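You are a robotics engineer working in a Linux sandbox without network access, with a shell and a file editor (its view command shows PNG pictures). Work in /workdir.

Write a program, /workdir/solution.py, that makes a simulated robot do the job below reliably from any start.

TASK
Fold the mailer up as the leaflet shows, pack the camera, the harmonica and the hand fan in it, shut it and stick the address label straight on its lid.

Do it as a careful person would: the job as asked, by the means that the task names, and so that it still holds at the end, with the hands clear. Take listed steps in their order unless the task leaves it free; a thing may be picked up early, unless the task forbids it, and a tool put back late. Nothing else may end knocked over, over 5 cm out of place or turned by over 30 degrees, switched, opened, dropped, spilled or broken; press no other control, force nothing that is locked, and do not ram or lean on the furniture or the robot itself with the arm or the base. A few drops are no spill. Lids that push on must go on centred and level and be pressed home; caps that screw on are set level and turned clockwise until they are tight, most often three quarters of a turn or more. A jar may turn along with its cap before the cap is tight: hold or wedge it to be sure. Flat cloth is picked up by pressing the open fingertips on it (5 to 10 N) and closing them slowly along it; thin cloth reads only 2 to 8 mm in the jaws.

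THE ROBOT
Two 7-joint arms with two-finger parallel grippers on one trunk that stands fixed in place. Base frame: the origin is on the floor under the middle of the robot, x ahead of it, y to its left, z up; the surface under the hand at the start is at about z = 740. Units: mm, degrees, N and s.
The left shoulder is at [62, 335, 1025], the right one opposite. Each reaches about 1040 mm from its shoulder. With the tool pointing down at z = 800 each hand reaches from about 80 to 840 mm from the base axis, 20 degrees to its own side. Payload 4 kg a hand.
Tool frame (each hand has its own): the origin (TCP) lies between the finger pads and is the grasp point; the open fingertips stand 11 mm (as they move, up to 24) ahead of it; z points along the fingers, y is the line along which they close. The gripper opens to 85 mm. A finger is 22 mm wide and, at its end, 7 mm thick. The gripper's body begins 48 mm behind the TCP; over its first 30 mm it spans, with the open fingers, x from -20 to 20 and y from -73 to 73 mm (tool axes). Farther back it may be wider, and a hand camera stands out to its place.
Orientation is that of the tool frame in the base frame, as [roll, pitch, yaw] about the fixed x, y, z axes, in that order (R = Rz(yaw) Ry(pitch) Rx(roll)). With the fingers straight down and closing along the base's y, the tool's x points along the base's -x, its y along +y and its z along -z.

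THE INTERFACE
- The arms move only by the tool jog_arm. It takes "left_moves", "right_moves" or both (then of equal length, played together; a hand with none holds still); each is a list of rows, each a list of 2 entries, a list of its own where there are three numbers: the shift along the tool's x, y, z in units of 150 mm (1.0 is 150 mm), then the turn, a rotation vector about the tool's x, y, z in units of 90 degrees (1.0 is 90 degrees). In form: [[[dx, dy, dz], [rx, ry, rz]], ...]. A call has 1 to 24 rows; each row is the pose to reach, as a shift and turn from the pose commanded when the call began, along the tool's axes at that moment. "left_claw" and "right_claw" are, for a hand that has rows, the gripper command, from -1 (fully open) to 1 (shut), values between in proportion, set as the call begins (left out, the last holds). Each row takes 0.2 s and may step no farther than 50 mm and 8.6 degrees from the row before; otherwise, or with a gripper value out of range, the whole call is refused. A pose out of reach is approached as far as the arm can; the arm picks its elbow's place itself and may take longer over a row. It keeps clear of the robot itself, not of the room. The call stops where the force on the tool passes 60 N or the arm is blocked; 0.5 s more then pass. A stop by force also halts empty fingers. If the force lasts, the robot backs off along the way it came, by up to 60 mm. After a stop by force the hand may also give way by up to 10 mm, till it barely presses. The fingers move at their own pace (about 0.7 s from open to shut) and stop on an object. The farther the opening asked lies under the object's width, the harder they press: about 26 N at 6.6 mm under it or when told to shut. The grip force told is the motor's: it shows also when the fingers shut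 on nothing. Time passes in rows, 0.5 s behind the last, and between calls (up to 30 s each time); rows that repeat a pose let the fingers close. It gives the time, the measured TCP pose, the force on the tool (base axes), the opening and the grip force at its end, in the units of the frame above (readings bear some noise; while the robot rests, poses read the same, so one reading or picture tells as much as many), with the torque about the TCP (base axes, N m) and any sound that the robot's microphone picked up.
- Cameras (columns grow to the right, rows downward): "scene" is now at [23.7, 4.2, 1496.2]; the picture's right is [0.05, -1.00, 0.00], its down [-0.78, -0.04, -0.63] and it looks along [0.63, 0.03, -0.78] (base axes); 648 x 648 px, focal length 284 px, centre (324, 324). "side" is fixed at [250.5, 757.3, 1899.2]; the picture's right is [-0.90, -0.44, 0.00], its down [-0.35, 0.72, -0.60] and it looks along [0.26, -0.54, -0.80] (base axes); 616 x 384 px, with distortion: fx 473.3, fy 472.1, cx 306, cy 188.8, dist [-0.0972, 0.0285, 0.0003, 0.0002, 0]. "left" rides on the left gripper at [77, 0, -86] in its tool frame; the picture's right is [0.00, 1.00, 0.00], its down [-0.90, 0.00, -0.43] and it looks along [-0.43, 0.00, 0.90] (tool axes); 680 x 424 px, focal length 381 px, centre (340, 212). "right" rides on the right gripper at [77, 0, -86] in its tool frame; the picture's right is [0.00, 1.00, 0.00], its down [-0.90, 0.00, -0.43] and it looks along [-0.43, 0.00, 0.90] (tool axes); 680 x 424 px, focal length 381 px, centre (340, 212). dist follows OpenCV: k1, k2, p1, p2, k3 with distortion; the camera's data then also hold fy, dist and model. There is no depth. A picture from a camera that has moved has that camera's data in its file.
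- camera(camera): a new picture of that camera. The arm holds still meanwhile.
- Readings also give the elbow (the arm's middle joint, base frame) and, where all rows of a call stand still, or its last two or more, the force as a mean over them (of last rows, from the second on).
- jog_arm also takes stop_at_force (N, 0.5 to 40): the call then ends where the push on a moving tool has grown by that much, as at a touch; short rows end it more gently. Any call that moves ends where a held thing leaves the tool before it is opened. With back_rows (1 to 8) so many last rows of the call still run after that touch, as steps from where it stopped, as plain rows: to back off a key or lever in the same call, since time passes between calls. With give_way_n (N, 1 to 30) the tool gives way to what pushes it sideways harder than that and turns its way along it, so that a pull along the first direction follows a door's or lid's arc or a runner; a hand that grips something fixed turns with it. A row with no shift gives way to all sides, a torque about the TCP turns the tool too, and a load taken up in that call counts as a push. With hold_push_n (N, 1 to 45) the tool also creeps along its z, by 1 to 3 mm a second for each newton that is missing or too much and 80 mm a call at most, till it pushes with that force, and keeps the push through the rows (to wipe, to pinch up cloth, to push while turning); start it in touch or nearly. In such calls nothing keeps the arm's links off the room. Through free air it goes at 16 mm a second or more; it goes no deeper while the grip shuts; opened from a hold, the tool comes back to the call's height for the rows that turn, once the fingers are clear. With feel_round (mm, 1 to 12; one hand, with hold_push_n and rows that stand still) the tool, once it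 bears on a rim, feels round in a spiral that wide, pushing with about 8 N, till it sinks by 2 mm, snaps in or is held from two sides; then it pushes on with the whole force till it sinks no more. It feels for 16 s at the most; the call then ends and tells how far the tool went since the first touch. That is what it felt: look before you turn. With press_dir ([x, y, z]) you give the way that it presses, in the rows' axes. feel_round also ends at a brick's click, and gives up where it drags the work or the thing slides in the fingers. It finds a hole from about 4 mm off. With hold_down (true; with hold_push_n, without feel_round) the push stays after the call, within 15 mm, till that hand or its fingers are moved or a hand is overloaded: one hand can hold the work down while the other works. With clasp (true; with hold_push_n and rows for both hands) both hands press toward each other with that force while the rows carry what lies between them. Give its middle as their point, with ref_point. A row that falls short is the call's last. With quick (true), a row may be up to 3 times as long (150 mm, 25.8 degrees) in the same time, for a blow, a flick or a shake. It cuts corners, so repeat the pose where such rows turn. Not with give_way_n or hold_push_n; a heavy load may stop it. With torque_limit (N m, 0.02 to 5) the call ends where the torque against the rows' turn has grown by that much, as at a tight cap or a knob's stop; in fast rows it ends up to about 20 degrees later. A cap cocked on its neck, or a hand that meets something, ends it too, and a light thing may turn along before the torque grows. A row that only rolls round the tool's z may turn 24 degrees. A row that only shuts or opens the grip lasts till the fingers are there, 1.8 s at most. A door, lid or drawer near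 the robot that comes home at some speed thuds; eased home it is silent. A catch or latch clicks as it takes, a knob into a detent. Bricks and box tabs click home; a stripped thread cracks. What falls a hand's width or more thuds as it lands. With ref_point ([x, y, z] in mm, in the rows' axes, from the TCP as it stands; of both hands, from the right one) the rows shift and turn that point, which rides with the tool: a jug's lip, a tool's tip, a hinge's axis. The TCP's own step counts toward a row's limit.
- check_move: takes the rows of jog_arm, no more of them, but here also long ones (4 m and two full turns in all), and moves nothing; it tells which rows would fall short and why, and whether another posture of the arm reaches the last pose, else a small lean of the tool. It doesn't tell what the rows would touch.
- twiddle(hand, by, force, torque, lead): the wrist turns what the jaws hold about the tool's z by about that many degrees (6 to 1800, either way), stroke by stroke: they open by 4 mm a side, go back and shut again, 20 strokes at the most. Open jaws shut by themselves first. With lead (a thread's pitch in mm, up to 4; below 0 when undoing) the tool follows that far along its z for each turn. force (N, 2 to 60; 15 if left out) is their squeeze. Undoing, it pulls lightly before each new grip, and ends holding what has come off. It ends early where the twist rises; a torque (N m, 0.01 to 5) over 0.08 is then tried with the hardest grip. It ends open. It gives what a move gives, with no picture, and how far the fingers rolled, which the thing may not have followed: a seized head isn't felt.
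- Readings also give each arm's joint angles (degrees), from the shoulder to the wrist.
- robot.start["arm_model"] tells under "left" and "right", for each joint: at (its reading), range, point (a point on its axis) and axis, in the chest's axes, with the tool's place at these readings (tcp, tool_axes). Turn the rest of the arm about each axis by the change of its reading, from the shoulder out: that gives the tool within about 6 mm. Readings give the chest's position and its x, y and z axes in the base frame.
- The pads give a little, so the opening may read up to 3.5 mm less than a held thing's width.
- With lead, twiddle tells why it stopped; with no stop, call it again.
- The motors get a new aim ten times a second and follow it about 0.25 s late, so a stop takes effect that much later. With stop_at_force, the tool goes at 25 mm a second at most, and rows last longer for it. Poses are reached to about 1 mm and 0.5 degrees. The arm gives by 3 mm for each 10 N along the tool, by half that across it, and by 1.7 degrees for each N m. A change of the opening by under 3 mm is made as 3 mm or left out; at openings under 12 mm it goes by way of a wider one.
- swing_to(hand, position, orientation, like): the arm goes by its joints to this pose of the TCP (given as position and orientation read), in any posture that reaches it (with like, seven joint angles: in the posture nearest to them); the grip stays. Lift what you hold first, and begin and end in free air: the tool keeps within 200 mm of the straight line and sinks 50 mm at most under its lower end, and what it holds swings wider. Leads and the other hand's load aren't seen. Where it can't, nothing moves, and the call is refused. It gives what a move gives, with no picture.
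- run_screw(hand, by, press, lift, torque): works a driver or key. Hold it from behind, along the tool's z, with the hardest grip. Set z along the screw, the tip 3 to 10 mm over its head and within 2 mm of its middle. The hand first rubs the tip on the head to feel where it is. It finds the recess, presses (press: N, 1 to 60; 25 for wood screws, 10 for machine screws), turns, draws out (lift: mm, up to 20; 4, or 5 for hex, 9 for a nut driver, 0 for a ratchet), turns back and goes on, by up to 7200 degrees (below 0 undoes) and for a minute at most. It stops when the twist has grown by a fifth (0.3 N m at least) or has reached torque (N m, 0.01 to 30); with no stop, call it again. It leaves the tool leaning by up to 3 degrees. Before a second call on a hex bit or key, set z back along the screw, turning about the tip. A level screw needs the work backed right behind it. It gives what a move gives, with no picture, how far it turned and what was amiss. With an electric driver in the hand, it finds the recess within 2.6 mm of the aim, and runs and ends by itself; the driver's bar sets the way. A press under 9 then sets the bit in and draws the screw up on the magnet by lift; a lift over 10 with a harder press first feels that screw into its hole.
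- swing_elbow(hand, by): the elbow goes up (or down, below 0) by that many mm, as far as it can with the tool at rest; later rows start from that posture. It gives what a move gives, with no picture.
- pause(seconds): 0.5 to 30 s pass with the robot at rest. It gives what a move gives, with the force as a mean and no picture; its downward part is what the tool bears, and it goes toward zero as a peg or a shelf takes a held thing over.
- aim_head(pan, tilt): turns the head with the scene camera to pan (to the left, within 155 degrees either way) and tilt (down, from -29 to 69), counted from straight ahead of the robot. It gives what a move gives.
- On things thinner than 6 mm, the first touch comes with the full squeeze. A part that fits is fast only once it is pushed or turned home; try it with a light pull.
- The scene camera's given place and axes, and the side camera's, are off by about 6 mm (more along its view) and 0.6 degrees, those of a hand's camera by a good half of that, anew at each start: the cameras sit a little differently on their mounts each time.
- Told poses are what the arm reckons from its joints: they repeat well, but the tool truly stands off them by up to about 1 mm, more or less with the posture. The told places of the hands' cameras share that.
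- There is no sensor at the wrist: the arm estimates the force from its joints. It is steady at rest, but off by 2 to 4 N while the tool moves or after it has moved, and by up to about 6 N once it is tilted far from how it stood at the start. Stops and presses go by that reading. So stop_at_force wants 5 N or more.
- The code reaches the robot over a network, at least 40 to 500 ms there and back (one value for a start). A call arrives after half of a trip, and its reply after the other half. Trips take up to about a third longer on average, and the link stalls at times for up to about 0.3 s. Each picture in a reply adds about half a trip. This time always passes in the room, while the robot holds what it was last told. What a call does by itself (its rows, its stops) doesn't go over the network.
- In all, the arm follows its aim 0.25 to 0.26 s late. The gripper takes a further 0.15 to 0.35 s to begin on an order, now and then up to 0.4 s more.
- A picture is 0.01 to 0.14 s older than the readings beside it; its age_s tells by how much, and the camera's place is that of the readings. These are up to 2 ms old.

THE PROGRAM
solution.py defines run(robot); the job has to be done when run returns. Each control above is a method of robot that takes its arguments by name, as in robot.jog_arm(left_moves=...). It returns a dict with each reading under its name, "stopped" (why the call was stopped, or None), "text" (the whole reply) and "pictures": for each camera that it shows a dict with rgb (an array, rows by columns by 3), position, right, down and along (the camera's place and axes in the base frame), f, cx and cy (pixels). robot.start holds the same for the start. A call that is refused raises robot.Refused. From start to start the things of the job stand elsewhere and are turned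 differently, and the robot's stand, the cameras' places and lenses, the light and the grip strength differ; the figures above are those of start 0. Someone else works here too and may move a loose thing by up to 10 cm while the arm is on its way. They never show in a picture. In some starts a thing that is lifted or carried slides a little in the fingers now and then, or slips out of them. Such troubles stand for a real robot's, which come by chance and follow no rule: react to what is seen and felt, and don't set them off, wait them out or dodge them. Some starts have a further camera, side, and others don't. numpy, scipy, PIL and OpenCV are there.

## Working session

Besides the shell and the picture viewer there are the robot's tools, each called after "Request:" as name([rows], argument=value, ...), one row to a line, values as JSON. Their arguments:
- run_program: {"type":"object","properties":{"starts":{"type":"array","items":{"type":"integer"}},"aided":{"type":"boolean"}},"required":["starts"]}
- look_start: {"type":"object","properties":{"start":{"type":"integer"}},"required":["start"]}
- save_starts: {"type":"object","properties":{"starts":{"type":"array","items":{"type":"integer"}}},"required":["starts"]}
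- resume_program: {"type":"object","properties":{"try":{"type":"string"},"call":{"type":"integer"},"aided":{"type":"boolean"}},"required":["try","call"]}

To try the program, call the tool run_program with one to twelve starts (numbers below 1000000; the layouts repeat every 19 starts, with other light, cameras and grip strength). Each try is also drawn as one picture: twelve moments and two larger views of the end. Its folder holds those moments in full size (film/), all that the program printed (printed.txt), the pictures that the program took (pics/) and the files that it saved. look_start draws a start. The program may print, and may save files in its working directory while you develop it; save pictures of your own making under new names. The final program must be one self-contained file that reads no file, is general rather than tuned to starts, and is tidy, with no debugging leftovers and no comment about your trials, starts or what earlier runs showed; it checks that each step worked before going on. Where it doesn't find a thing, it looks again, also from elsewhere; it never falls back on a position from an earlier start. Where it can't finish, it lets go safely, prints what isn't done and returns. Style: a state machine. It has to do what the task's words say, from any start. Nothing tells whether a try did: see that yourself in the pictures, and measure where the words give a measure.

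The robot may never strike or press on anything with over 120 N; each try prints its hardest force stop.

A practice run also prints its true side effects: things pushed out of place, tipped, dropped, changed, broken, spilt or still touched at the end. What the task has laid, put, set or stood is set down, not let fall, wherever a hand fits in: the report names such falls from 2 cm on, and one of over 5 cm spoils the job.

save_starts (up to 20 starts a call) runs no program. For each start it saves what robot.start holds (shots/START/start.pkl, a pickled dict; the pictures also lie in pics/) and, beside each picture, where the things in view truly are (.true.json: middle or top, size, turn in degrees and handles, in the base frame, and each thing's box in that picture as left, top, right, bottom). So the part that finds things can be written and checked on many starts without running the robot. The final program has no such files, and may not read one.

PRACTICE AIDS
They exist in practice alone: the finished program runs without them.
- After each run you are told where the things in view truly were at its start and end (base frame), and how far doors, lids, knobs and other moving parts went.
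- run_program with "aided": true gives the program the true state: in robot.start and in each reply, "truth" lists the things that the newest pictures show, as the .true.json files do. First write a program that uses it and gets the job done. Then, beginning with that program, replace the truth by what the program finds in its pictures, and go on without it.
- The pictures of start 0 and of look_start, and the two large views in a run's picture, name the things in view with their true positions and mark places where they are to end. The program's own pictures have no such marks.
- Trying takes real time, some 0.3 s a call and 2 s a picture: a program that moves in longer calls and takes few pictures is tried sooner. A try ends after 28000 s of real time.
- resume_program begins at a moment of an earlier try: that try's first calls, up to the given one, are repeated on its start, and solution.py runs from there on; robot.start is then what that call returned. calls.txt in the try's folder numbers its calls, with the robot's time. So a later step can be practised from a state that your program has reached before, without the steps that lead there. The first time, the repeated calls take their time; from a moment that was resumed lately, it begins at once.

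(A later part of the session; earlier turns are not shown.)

View /workdir/v/a.png

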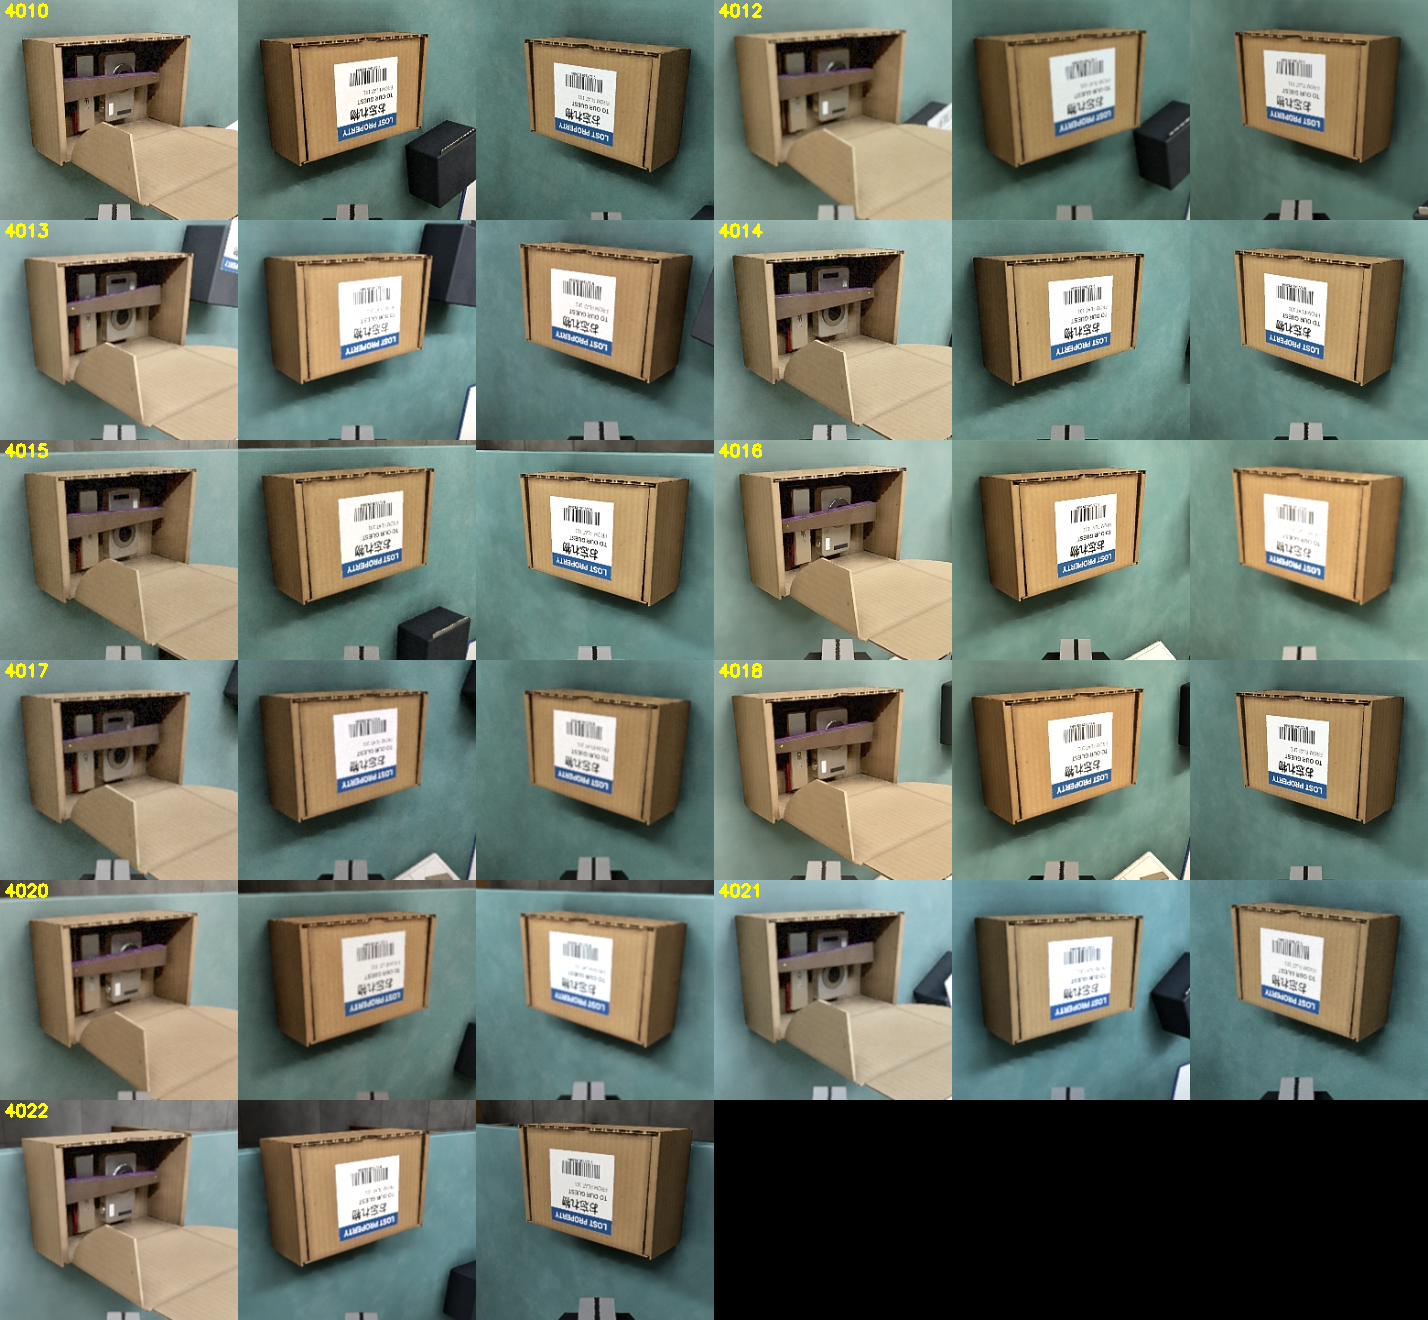

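```bash
cd /workdir && for s in 4012 4013 4022; do echo == $s; cat runs/150_start$s/printed.txt; ls runs/150_start$s; done; echo; sed -n '38,56p;100,108p' runs/150_start4012/calls.txt | cut -c1-220; echo; sed -n '66,73p;295,314p' runs/150_start4013/calls.txt | cut -c1-220; echo; sed -n '128,148p' runs/150_start4022/calls.txt | cut -c1-220
```

```text
== 4012
calls.txt
film
film.png
pics
printed.txt
solution.py
== 4013
calls.txt
film
film.png
pics
printed.txt
solution.py
== 4022
calls.txt
film
film.png
pics
printed.txt
solution.py

38 87.6 s jog_arm
39 88.9 s jog_arm
40 93.5 s jog_arm
41 95.4 s jog_arm
42 96.9 s jog_arm
43 98.6 s jog_arm
44 100.1 s jog_arm
45 101.1 s jog_arm
46 105.6 s jog_arm
47 110.2 s swing_to
48 111.5 s jog_arm
49 117.0 s jog_arm
50 118.5 s jog_arm
51 120.0 s swing_to
52 121.3 s jog_arm
53 124.7 s jog_arm
54 124.9 s camera
55 125.2 s camera
56 125.5 s camera
100 225.5 s jog_arm
101 226.7 s jog_arm
102 232.4 s jog_arm
103 233.3 s jog_arm
104 235.8 s jog_arm
105 247.3 s swing_to
106 248.6 s jog_arm
107 251.1 s jog_arm
108 251.3 s camera

66 134.3 s jog_arm
67 135.6 s jog_arm
68 142.6 s jog_arm
69 144.8 s jog_arm
70 154.2 s swing_to
71 155.5 s jog_arm
72 157.7 s jog_arm
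73 157.9 s camera
295 596.7 s jog_arm
296 597.0 s camera
297 598.4 s jog_arm
298 598.5 s camera
299 600.9 s jog_arm
300 602.3 s jog_arm
301 603.3 s jog_arm
302 605.3 s jog_arm
303 606.8 s jog_arm
304 608.0 s jog_arm
305 609.5 s jog_arm
306 611.7 s jog_arm
307 613.0 s swing_to
308 614.3 s jog_arm
309 616.5 s jog_arm
310 617.6 s swing_to
311 618.8 s jog_arm
312 621.6 s jog_arm
313 621.8 s camera
314 622.0 s camera

128 271.0 s jog_arm
129 273.8 s jog_arm
130 275.5 s pause
131 277.5 s jog_arm
132 278.6 s jog_arm
133 282.2 s jog_arm
134 282.4 s camera
135 282.6 s camera
136 284.5 s jog_arm
137 286.3 s jog_arm
138 287.7 s jog_arm
139 288.5 s jog_arm
140 290.7 s jog_arm
141 291.6 s swing_to
142 292.8 s jog_arm
143 296.2 s jog_arm
144 297.8 s swing_to
145 299.0 s jog_arm
146 301.8 s jog_arm
147 301.9 s camera
148 302.1 s camera
```

```bash
cd /workdir && for s in 4012 4013 4022; do echo == $s; ls runs/150_start$s/pics | grep png | tr '\n' ' '; echo; done; for d in runs/150_*; do echo $d $(wc -l < $d/calls.txt) $(cat $d/printed.txt | wc -l); done; cat dev/mont.py
```

```text
== 4012
000_left.png 000_right.png 000_scene.png 000_side.png 008_scene.png 011_left.png 012_right.png 015_left.png 016_right.png 018_right.png 021_right.png 023_right.png 026_right.png 028_right.png 040_scene.png 071_scene.png 072_left.png 073_right.png 077_scene.png 099_scene.png 100_right.png 113_scene.png 121_scene.png 135_scene.png 136_left.png 137_right.png 141_scene.png 153_scene.png 154_left.png 155_right.png 172_scene.png 173_right.png 177_scene.png 178_left.png 179_right.png 195_scene.png 196_left.png 207_scene.png 208_left.png 212_scene.png 213_left.png 214_right.png 229_scene.png 230_right.png 245_scene.png 246_left.png 268_scene.png 269_left.png 278_scene.png 279_right.png 299_scene.png 300_right.png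 305_scene.png 306_left.png 307_right.png 318_scene.png 319_left.png 320_right.png 323_right.png 325_right.png 337_scene.png 338_left.png 339_right.png 341_right.png 343_right.png 354_scene.png 355_left.png 356_right.png 358_right.png 360_right.png 371_scene.png 372_left.png 373_right.png 388_scene.png 389_right.png 393_scene.png 394_left.png 395_right.png 410_scene.png 411_left.png 417_scene.png 418_left.png 419_right.png 438_scene.png 439_left.png 440_right.png 442_left.png 453_right.png 455_right.png 465_scene.png 466_left.png 467_right.png 468_scene.png 469_left.png 470_right.png 482_scene.png 483_left.png 484_right.png 485_scene.png 486_left.png 487_right.png 
== 4013
000_left.png 000_right.png 000_scene.png 000_side.png 008_scene.png 011_left.png 012_right.png 015_left.png 016_right.png 018_right.png 021_right.png 023_right.png 035_right.png 037_right.png 039_right.png 042_right.png 044_right.png 057_scene.png 081_scene.png 082_left.png 094_scene.png 095_left.png 096_right.png 113_scene.png 121_scene.png 129_scene.png 130_left.png 131_right.png 135_scene.png 148_scene.png 149_left.png 150_right.png 167_scene.png 168_right.png 172_scene.png 173_left.png 174_right.png 190_scene.png 191_left.png 202_scene.png 203_left.png 207_scene.png 208_left.png 209_right.png 224_scene.png 225_right.png 236_scene.png 237_left.png 261_scene.png 262_left.png 271_scene.png 272_right.png 292_scene.png 293_right.png 298_scene.png 299_left.png 300_right.png 311_scene.png 312_left.png 313_right.png 315_right.png 317_right.png 329_scene.png 330_left.png 331_right.png 333_right.png 335_right.png 350_scene.png 351_left.png 352_right.png 354_right.png 356_right.png 358_right.png 360_right.png 371_scene.png 372_left.png 373_right.png 375_right.png 377_right.png 388_scene.png 389_left.png 390_right.png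 405_scene.png 406_right.png 410_scene.png 411_left.png 412_right.png 427_scene.png 428_left.png 434_scene.png 435_left.png 436_right.png 452_scene.png 453_left.png 454_right.png 456_left.png 467_right.png 477_scene.png 478_left.png 479_right.png 480_scene.png 481_left.png 482_right.png 494_scene.png 495_left.png 496_right.png 497_scene.png 498_left.png 499_right.png 
== 4022
000_left.png 000_right.png 000_scene.png 000_side.png 008_scene.png 011_left.png 012_right.png 015_left.png 016_right.png 018_right.png 021_right.png 023_right.png 026_right.png 028_right.png 031_scene.png 053_scene.png 054_right.png 068_scene.png 077_scene.png 086_scene.png 087_left.png 088_right.png 092_scene.png 106_scene.png 107_left.png 108_right.png 125_scene.png 126_right.png 130_scene.png 131_left.png 132_right.png 149_scene.png 150_left.png 161_scene.png 162_left.png 175_scene.png 176_left.png 177_right.png 192_scene.png 193_left.png 197_scene.png 198_left.png 199_right.png 214_scene.png 215_right.png 229_scene.png 230_left.png 254_scene.png 255_left.png 264_scene.png 265_right.png 293_scene.png 294_right.png 299_scene.png 300_left.png 301_right.png 312_scene.png 313_left.png 314_right.png 316_right.png 318_right.png 329_scene.png 330_left.png 331_right.png 333_right.png 335_right.png 346_scene.png 347_left.png 348_right.png 350_right.png 352_right.png 363_scene.png 364_left.png 365_right.png 380_scene.png 381_right.png 385_scene.png 386_left.png 387_right.png 402_scene.png 403_left.png 409_scene.png 410_left.png 411_right.png 431_scene.png 432_left.png 433_right.png 435_left.png 446_right.png 457_scene.png 458_left.png 459_right.png 460_scene.png 461_left.png 462_right.png 474_scene.png 475_left.png 476_right.png 477_scene.png 478_left.png 479_right.png 
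runs/150_start4010 394 0
runs/150_start4012 447 0
runs/150_start4013 461 0
runs/150_start4014 417 0
runs/150_start4015 417 0
runs/150_start4016 397 0
runs/150_start4017 407 0
runs/150_start4018 407 0
runs/150_start4020 412 0
runs/150_start4021 399 0
runs/150_start4022 442 0
import sys
from PIL import Image, ImageDraw
def mont(files,out,cols=2,scale=1.0,flip=False):
    ims=[Image.open(f).convert('RGB') for f in files]
    if flip: ims=[m.rotate(180) for m in ims]
    w=int(max(m.width for m in ims)*scale); h=int(max(m.height for m in ims)*scale)
    W=Image.new('RGB',(w*cols,h*((len(ims)+cols-1)//cols)))
    for i,(m,f) in enumerate(zip(ims,files)):
        m=m.resize((int(m.width*scale),int(m.height*scale)),Image.LANCZOS); ImageDraw.Draw(m).text((3,3),f.split('/')[-1],fill=(255,255,0))
        W.paste(m,((i%cols)*w,(i//cols)*h))
    W.save(out)
if __name__=='__main__':
    mont(sys.argv[5:],sys.argv[1],int(sys.argv[2]),float(sys.argv[3]),sys.argv[4]=='1')
```

```bash
cd /workdir && a=runs/150_start4012/pics; b=runs/150_start4013/pics; c=runs/150_start4022/pics; python3 dev/mont.py v/b.png 3 0.7 0 $a/008_scene.png $a/040_scene.png $a/071_scene.png $c/161_scene.png $c/175_scene.png $c/197_scene.png; python3 dev/mont.py v/c.png 3 0.7 0 $b/329_scene.png $b/350_scene.png $b/371_scene.png $b/335_right.png $b/352_right.png $b/354_right.png $b/356_right.png $b/358_right.png $b/360_right.png; grep -n "def recover" -A45 solution.py; grep -n "^def run" -A70 solution.py
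```

```text
1783:    def recover(self, for_good):
1784-        """Lets go, draws the hands clear and looks at the mailer anew. The label is kept for another try."""
1785-        arms = self.arms
1786-        arms.aim = {side: arms.pose(side) for side in HAND}
1787-        for side in HAND:
1788-            held = self.holding.pop(side, "base")
1789-            if held in (*ITEMS, "label") and self.has(held):
1790-                if held == "label" and not for_good:
1791-                    self.holding[side] = held
1792-                    arms.lift(side, 50, step=10)
1793-                    continue
1794-                with suppress(Trouble):
1795-                    self.put_back(side, held)
1796-            if held != "base":
1797-                arms.grip(side, min(85, arms.opening(side) + 30))
1798-            with suppress(OutOfReach):
1799-                arms.back_off(side, 70, step=20)
1800-        for side in HAND:
1801-            if side not in self.holding:
1802-                arms.unwind(side)
1803-        if self.mailer:
1804-            self.look({name: self.mailer[name] for name in FOLDS if name not in self.locked})
1805-
1806-
1807-# Each state's action, what it is applied to, and the state that follows once its check is passed.
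1808-STATES = {
1809-    "find the things": (Job.survey, (), "make room"),
1810-    "make room": (Job.make_room, (), "raise the front wall"),
1811-    "raise the front wall": (Job.raise_front, (), "raise the back wall"),
1812-    "raise the back wall": (Job.raise_back, (), "set the front wall upright"),
1813-    "set the front wall upright": (Job.set_front, (), "fold the right ears in"),
1814-    "fold the right ears in": (Job.fold_ears, (RIGHT,), "fold the left ears in"),
1815-    "fold the left ears in": (Job.fold_ears, (LEFT,), "raise the left wall"),
1816-    "raise the left wall": (Job.raise_side, (LEFT,), "raise the right wall"),
1817-    "raise the right wall": (Job.raise_side, (RIGHT,), "lock the left wall"),
1818-    "lock the left wall": (Job.lock_side, (LEFT,), "lock the right wall"),
1819-    "lock the right wall": (Job.lock_side, (RIGHT,), "press the walls home"),
1820-    "press the walls home": (Job.seat_walls, (), "pack the camera"),
1821-    "pack the camera": (Job.pack, ("camera",), "pack the harmonica"),
1822-    "pack the harmonica": (Job.pack, ("harmonica",), "pack the hand fan"),
1823-    "pack the hand fan": (Job.pack, ("hand fan",), "fold the right wing"),
1824-    "fold the right wing": (Job.fold_wing, (RIGHT,), "fold the left wing"),
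1825-    "fold the left wing": (Job.fold_wing, (LEFT,), "fold the tuck flap"),
1826-    "fold the tuck flap": (Job.fold_flap, (), "shut the lid"),
1827-    "shut the lid": (Job.shut_lid, (), "peel the label"),
1828-    "peel the label": (Job.peel_label, (), "lay the label on"),
1838:def run(robot):
1839-    job, state, failures = Job(robot), next(iter(STATES)), Counter()
1840-    while state:
1841-        action, arguments, following = STATES[state]
1842-        try:
1843-            action(job, *arguments)
1844-            state = following
1845-        except Trouble as trouble:
1846-            failures[state] += 1
1847-            for_good = failures[state] == TRIES
1848-            for _ in range(2):
1849-                with suppress(Trouble):
1850-                    job.recover(for_good)
1851-                    break
1852-            if for_good:
1853-                undone = list(STATES)[list(STATES).index(state):]
1854-                print(f"Stopped because {trouble}. Not done: {', '.join(undone)}.")
1855-                return
1856-            state = FALLBACKS.get(state, state)
```

View /workdir/v/b.png

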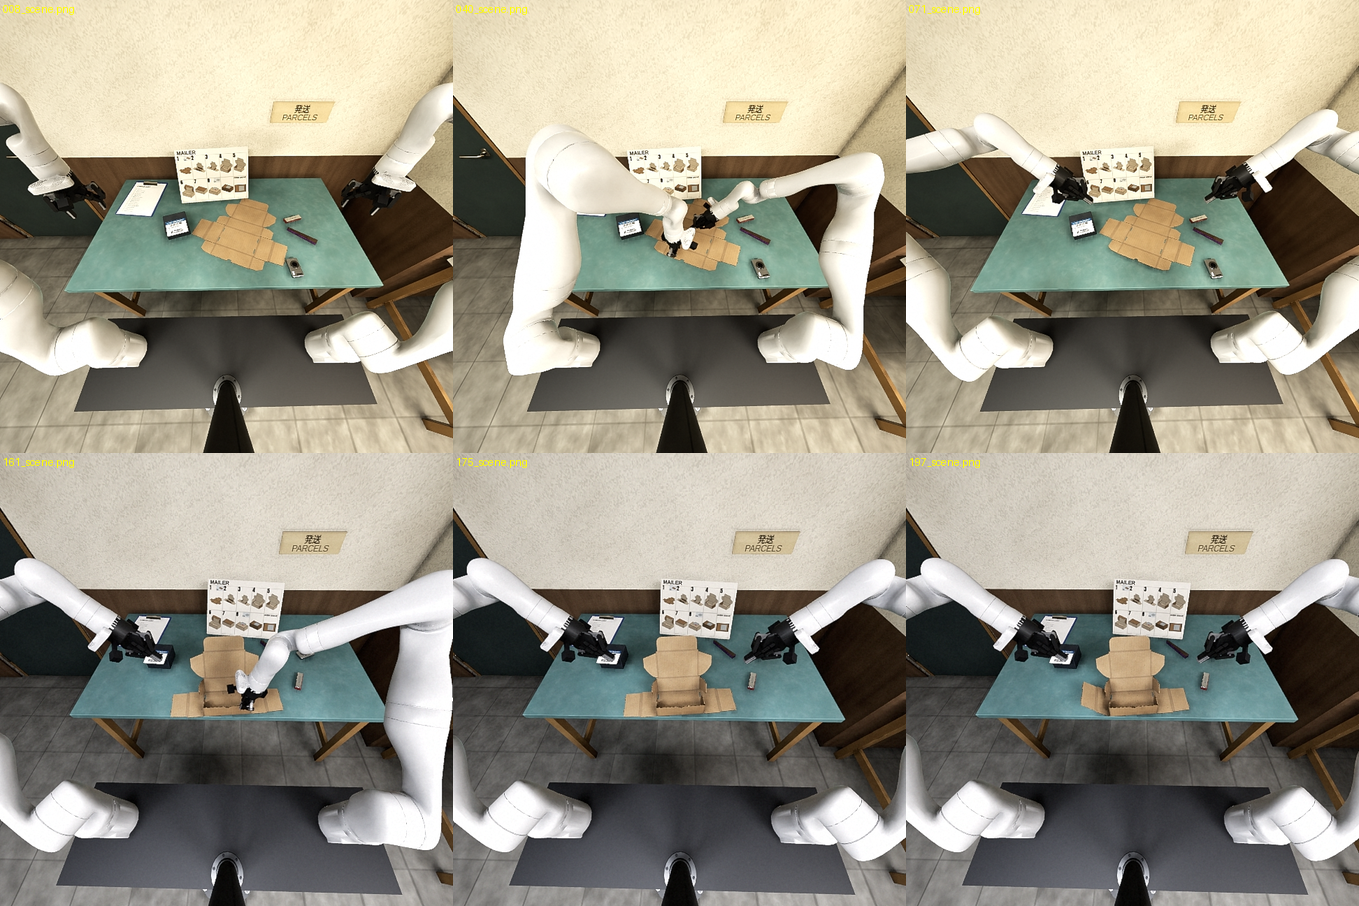

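View /workdir/v/c.png

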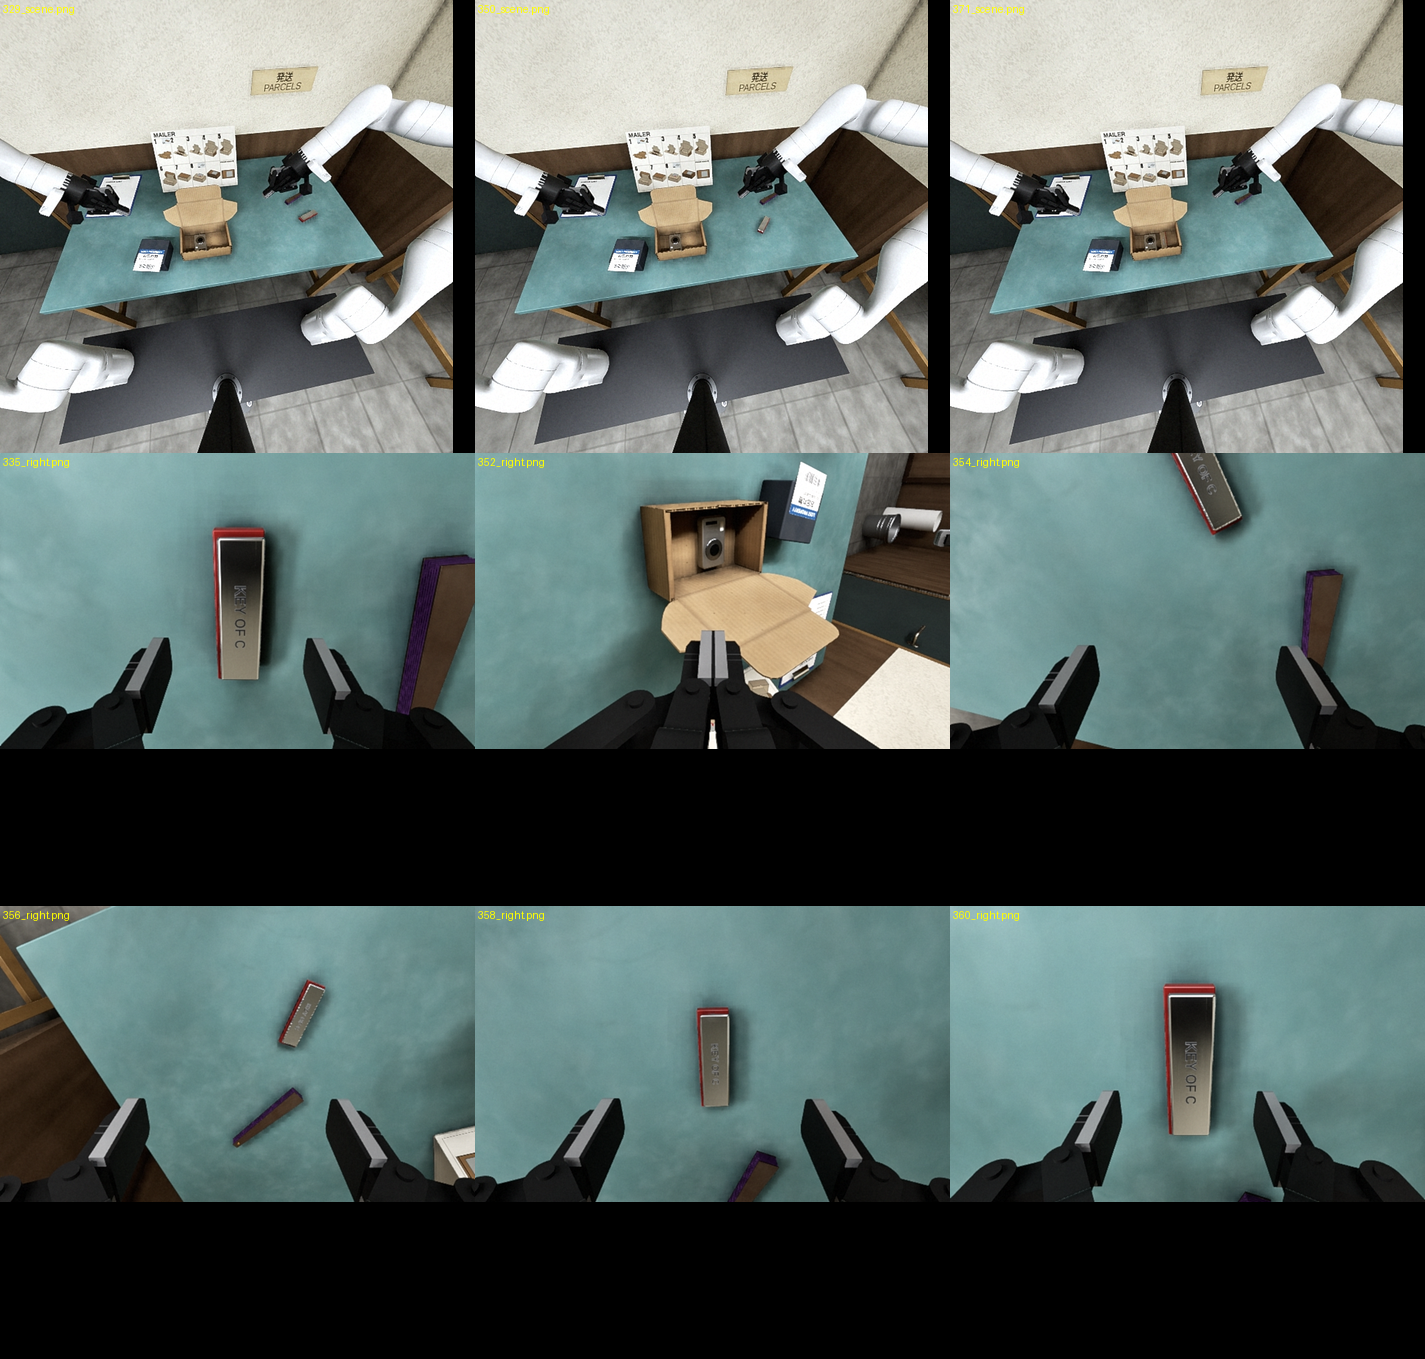

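```bash
cd /workdir && cmp solution.py runs/150_start4013/solution.py && echo same; python3 -m py_compile solution.py && echo compiles; grep -nE "open\(|pickle|truth|imwrite|\.save\(|print\(|TODO|debug|trial|start [0-9]|earlier run" solution.py; awk 'length>120' solution.py | wc -l; sed -n 1,30p solution.py; grep -n "def pack" -A48 solution.py; sed -n '250,314p' runs/150_start4013/calls.txt | tr '\n' ';'; echo; python3 dev/mont.py v/d.png 3 0.7 0 runs/150_start4022/pics/{149_scene,161_scene,175_scene,150_left,162_left,176_left}.png
```

```text
same
compiles
578:            trials = [{**values, name: values[name] + 0.05} for name in names]
579:            moved = [np.vstack(parts if name in self.mounts else shape(trial)) for name, trial in zip(names, trials)]
590:                slopes = np.array([(weights @ (view.project(corners, trial) - pixels) * normals).sum(axis=1) / 0.05
591:                                   for corners, trial in zip(moved, trials)])[:, seen]
716:        def merit(trial):
717:            parts = mailer_shape(trial)
720:            return seen / len(views) - 4 * sum(abs(trial[name] - mailer[name]) for name in worked)
729:                trials = [best] + [{**best, name: best[name] + sign * step} for name, step in steps for sign in (-1, 1)]
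730:                best = max(trials, key=merit)
731:                if best is trials[0]:
1854:                print(f"Stopped because {trouble}. Not done: {', '.join(undone)}.")
0
"""Folds a mailer, packs three things in it, shuts it and labels it. Units are mm, degrees, N and s."""
import math
import re
from collections import Counter
from contextlib import suppress
from functools import partial

import cv2
import numpy as np
from numpy.lib.stride_tricks import sliding_window_view
from scipy.spatial.transform import Rotation

TABLE = 740.0
LEFT, RIGHT = 1, -1
HAND = {LEFT: "left", RIGHT: "right"}
DOWN = np.diag([-1.0, 1.0, -1.0])
UP = np.array([0.0, 0.0, 1.0])
UPPER_ARM, WRIST_TO_TCP = 420.0, 309.5


class Trouble(Exception):
    """A step did not work out."""


class OutOfReach(Trouble):
    """An arm stayed short of its pose."""


# ---------------------------------------------------------------------------------------------------- geometry

1569:    def pack(self, name):
1570-        arms = self.arms
1571-        if name in self.brought:
1572-            self.retrieve(name)
1573-        self.pick(name)
1574-        self.brought.discard(name)
1575-        gate, *above, place = self.way_in(name)
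1576-        arms.lift(RIGHT, 50, carrying=True)
1577-        arms.travel({RIGHT: gate}, 80, carrying=True)
1578-        self.brought.add(name)
1579-        arms.go(RIGHT, *above, carrying=True)
1580-        self.set_down(name, place, 9)
1581-        self.note_place(name, *PACKING[name][:2], self.floor_for(name))
1582-        arms.go(RIGHT, *above[::-1], gate)
1583-        self.look()
1584-
1585-    # ---- shutting
1586-
1587-    def hold_flap(self, side):
1588-        """Pinches the tuck flap, stands the lid upright by it and presses the box on the table."""
1589-        if self.holding.get(side) == "tuck flap":
1590-            return
1591-        arms = self.arms
1592-        if -side in self.holding:
1593-            self.let_go(-side, 60)
1594-            self.park(-side, height=300)
1595-            self.look({"lid": -8.0})
1596-        box, lid, flap = self.box(side), self.mailer["lid"], self.mailer["flap"]
1597-        arms.travel({side: pinch_flap(box, lid, flap, depth=-15)}, 300, {side: 70})
1598-        arms.go(side, pinch_flap(box, lid, flap), step=15)
1599-        self.pinch(side, "tuck flap")
1600-        arms.go(side, *(pinch_flap(box, lid * share, flap * share) for share in np.linspace(1, 0, 4)))
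1601-        for _ in range(4):
1602-            arms.lift(side, -2)
1603-            if arms.force(side)[2] > 8:
1604-                break
1605-        self.mailer.update(lid=0.0, flap=0.0)
1606-
1607-    def fold_wing(self, side):
1608-        """Folds that side's wing far over, so that it springs back to square."""
1609-        arms = self.arms
1610-        self.hold_flap(-side)
1611-        box = self.box(side)
1612-
1613-        def push(angle, gap=0):
1614-            spot = outside("wing", 208, 137, back=90, wing=angle)
1615-            return box.touch(spot, 25, 60, np.interp(angle, [40, 165], [85, 125]), gap)
1616-
1617-        arms.travel({side: backed(push(0, 16), 45)}, 150, {side: 0})
250 523.3 s jog_arm;251 525.9 s jog_arm;252 527.6 s jog_arm;253 529.0 s jog_arm;254 530.1 s jog_arm;255 532.8 s jog_arm;256 532.9 s camera;257 533.2 s camera;258 537.4 s jog_arm;259 538.6 s jog_arm;260 539.6 s jog_arm;261 543.1 s jog_arm;262 543.2 s camera;263 543.5 s camera;264 543.7 s camera;265 546.4 s jog_arm;266 547.7 s jog_arm;267 549.1 s jog_arm;268 550.3 s jog_arm;269 552.5 s jog_arm;270 554.8 s jog_arm;271 556.0 s jog_arm;272 557.5 s jog_arm;273 558.5 s jog_arm;274 560.7 s jog_arm;275 560.9 s camera;276 561.1 s camera;277 561.4 s camera;278 567.9 s jog_arm;279 568.0 s camera;280 569.4 s jog_arm;281 569.6 s camera;282 571.9 s jog_arm;283 573.9 s jog_arm;284 574.9 s jog_arm;285 579.6 s jog_arm;286 582.0 s jog_arm;287 583.4 s jog_arm;288 585.2 s jog_arm;289 586.5 s jog_arm;290 589.1 s jog_arm;291 591.4 s jog_arm;292 591.5 s camera;293 591.9 s camera;294 592.2 s camera;295 596.7 s jog_arm;296 597.0 s camera;297 598.4 s jog_arm;298 598.5 s camera;299 600.9 s jog_arm;300 602.3 s jog_arm;301 603.3 s jog_arm;302 605.3 s jog_arm;303 606.8 s jog_arm;304 608.0 s jog_arm;305 609.5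 s jog_arm;306 611.7 s jog_arm;307 613.0 s swing_to;308 614.3 s jog_arm;309 616.5 s jog_arm;310 617.6 s swing_to;311 618.8 s jog_arm;312 621.6 s jog_arm;313 621.8 s camera;314 622.0 s camera;
```

View /workdir/v/d.png

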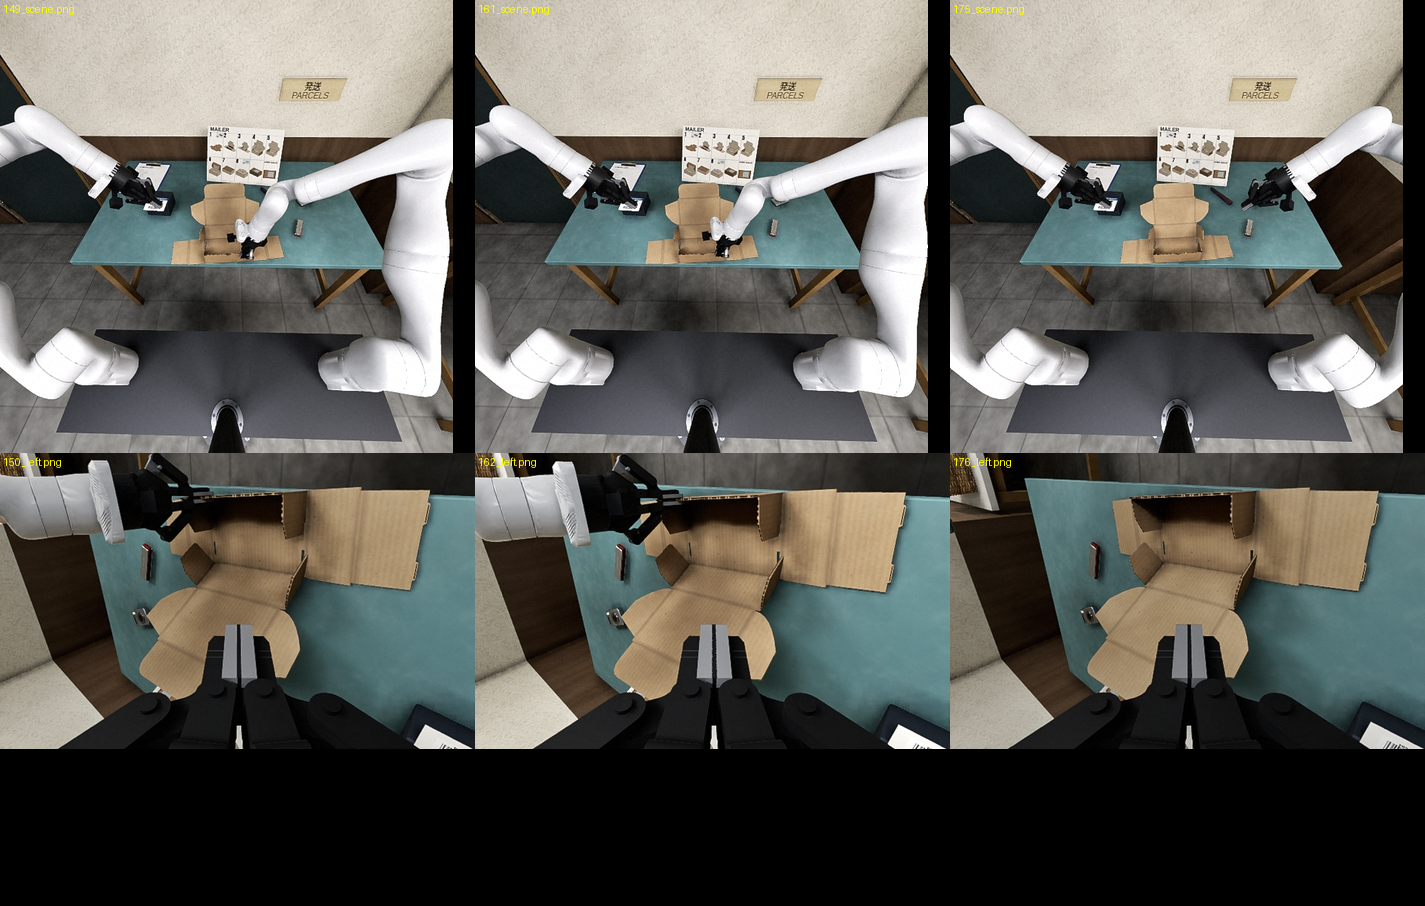

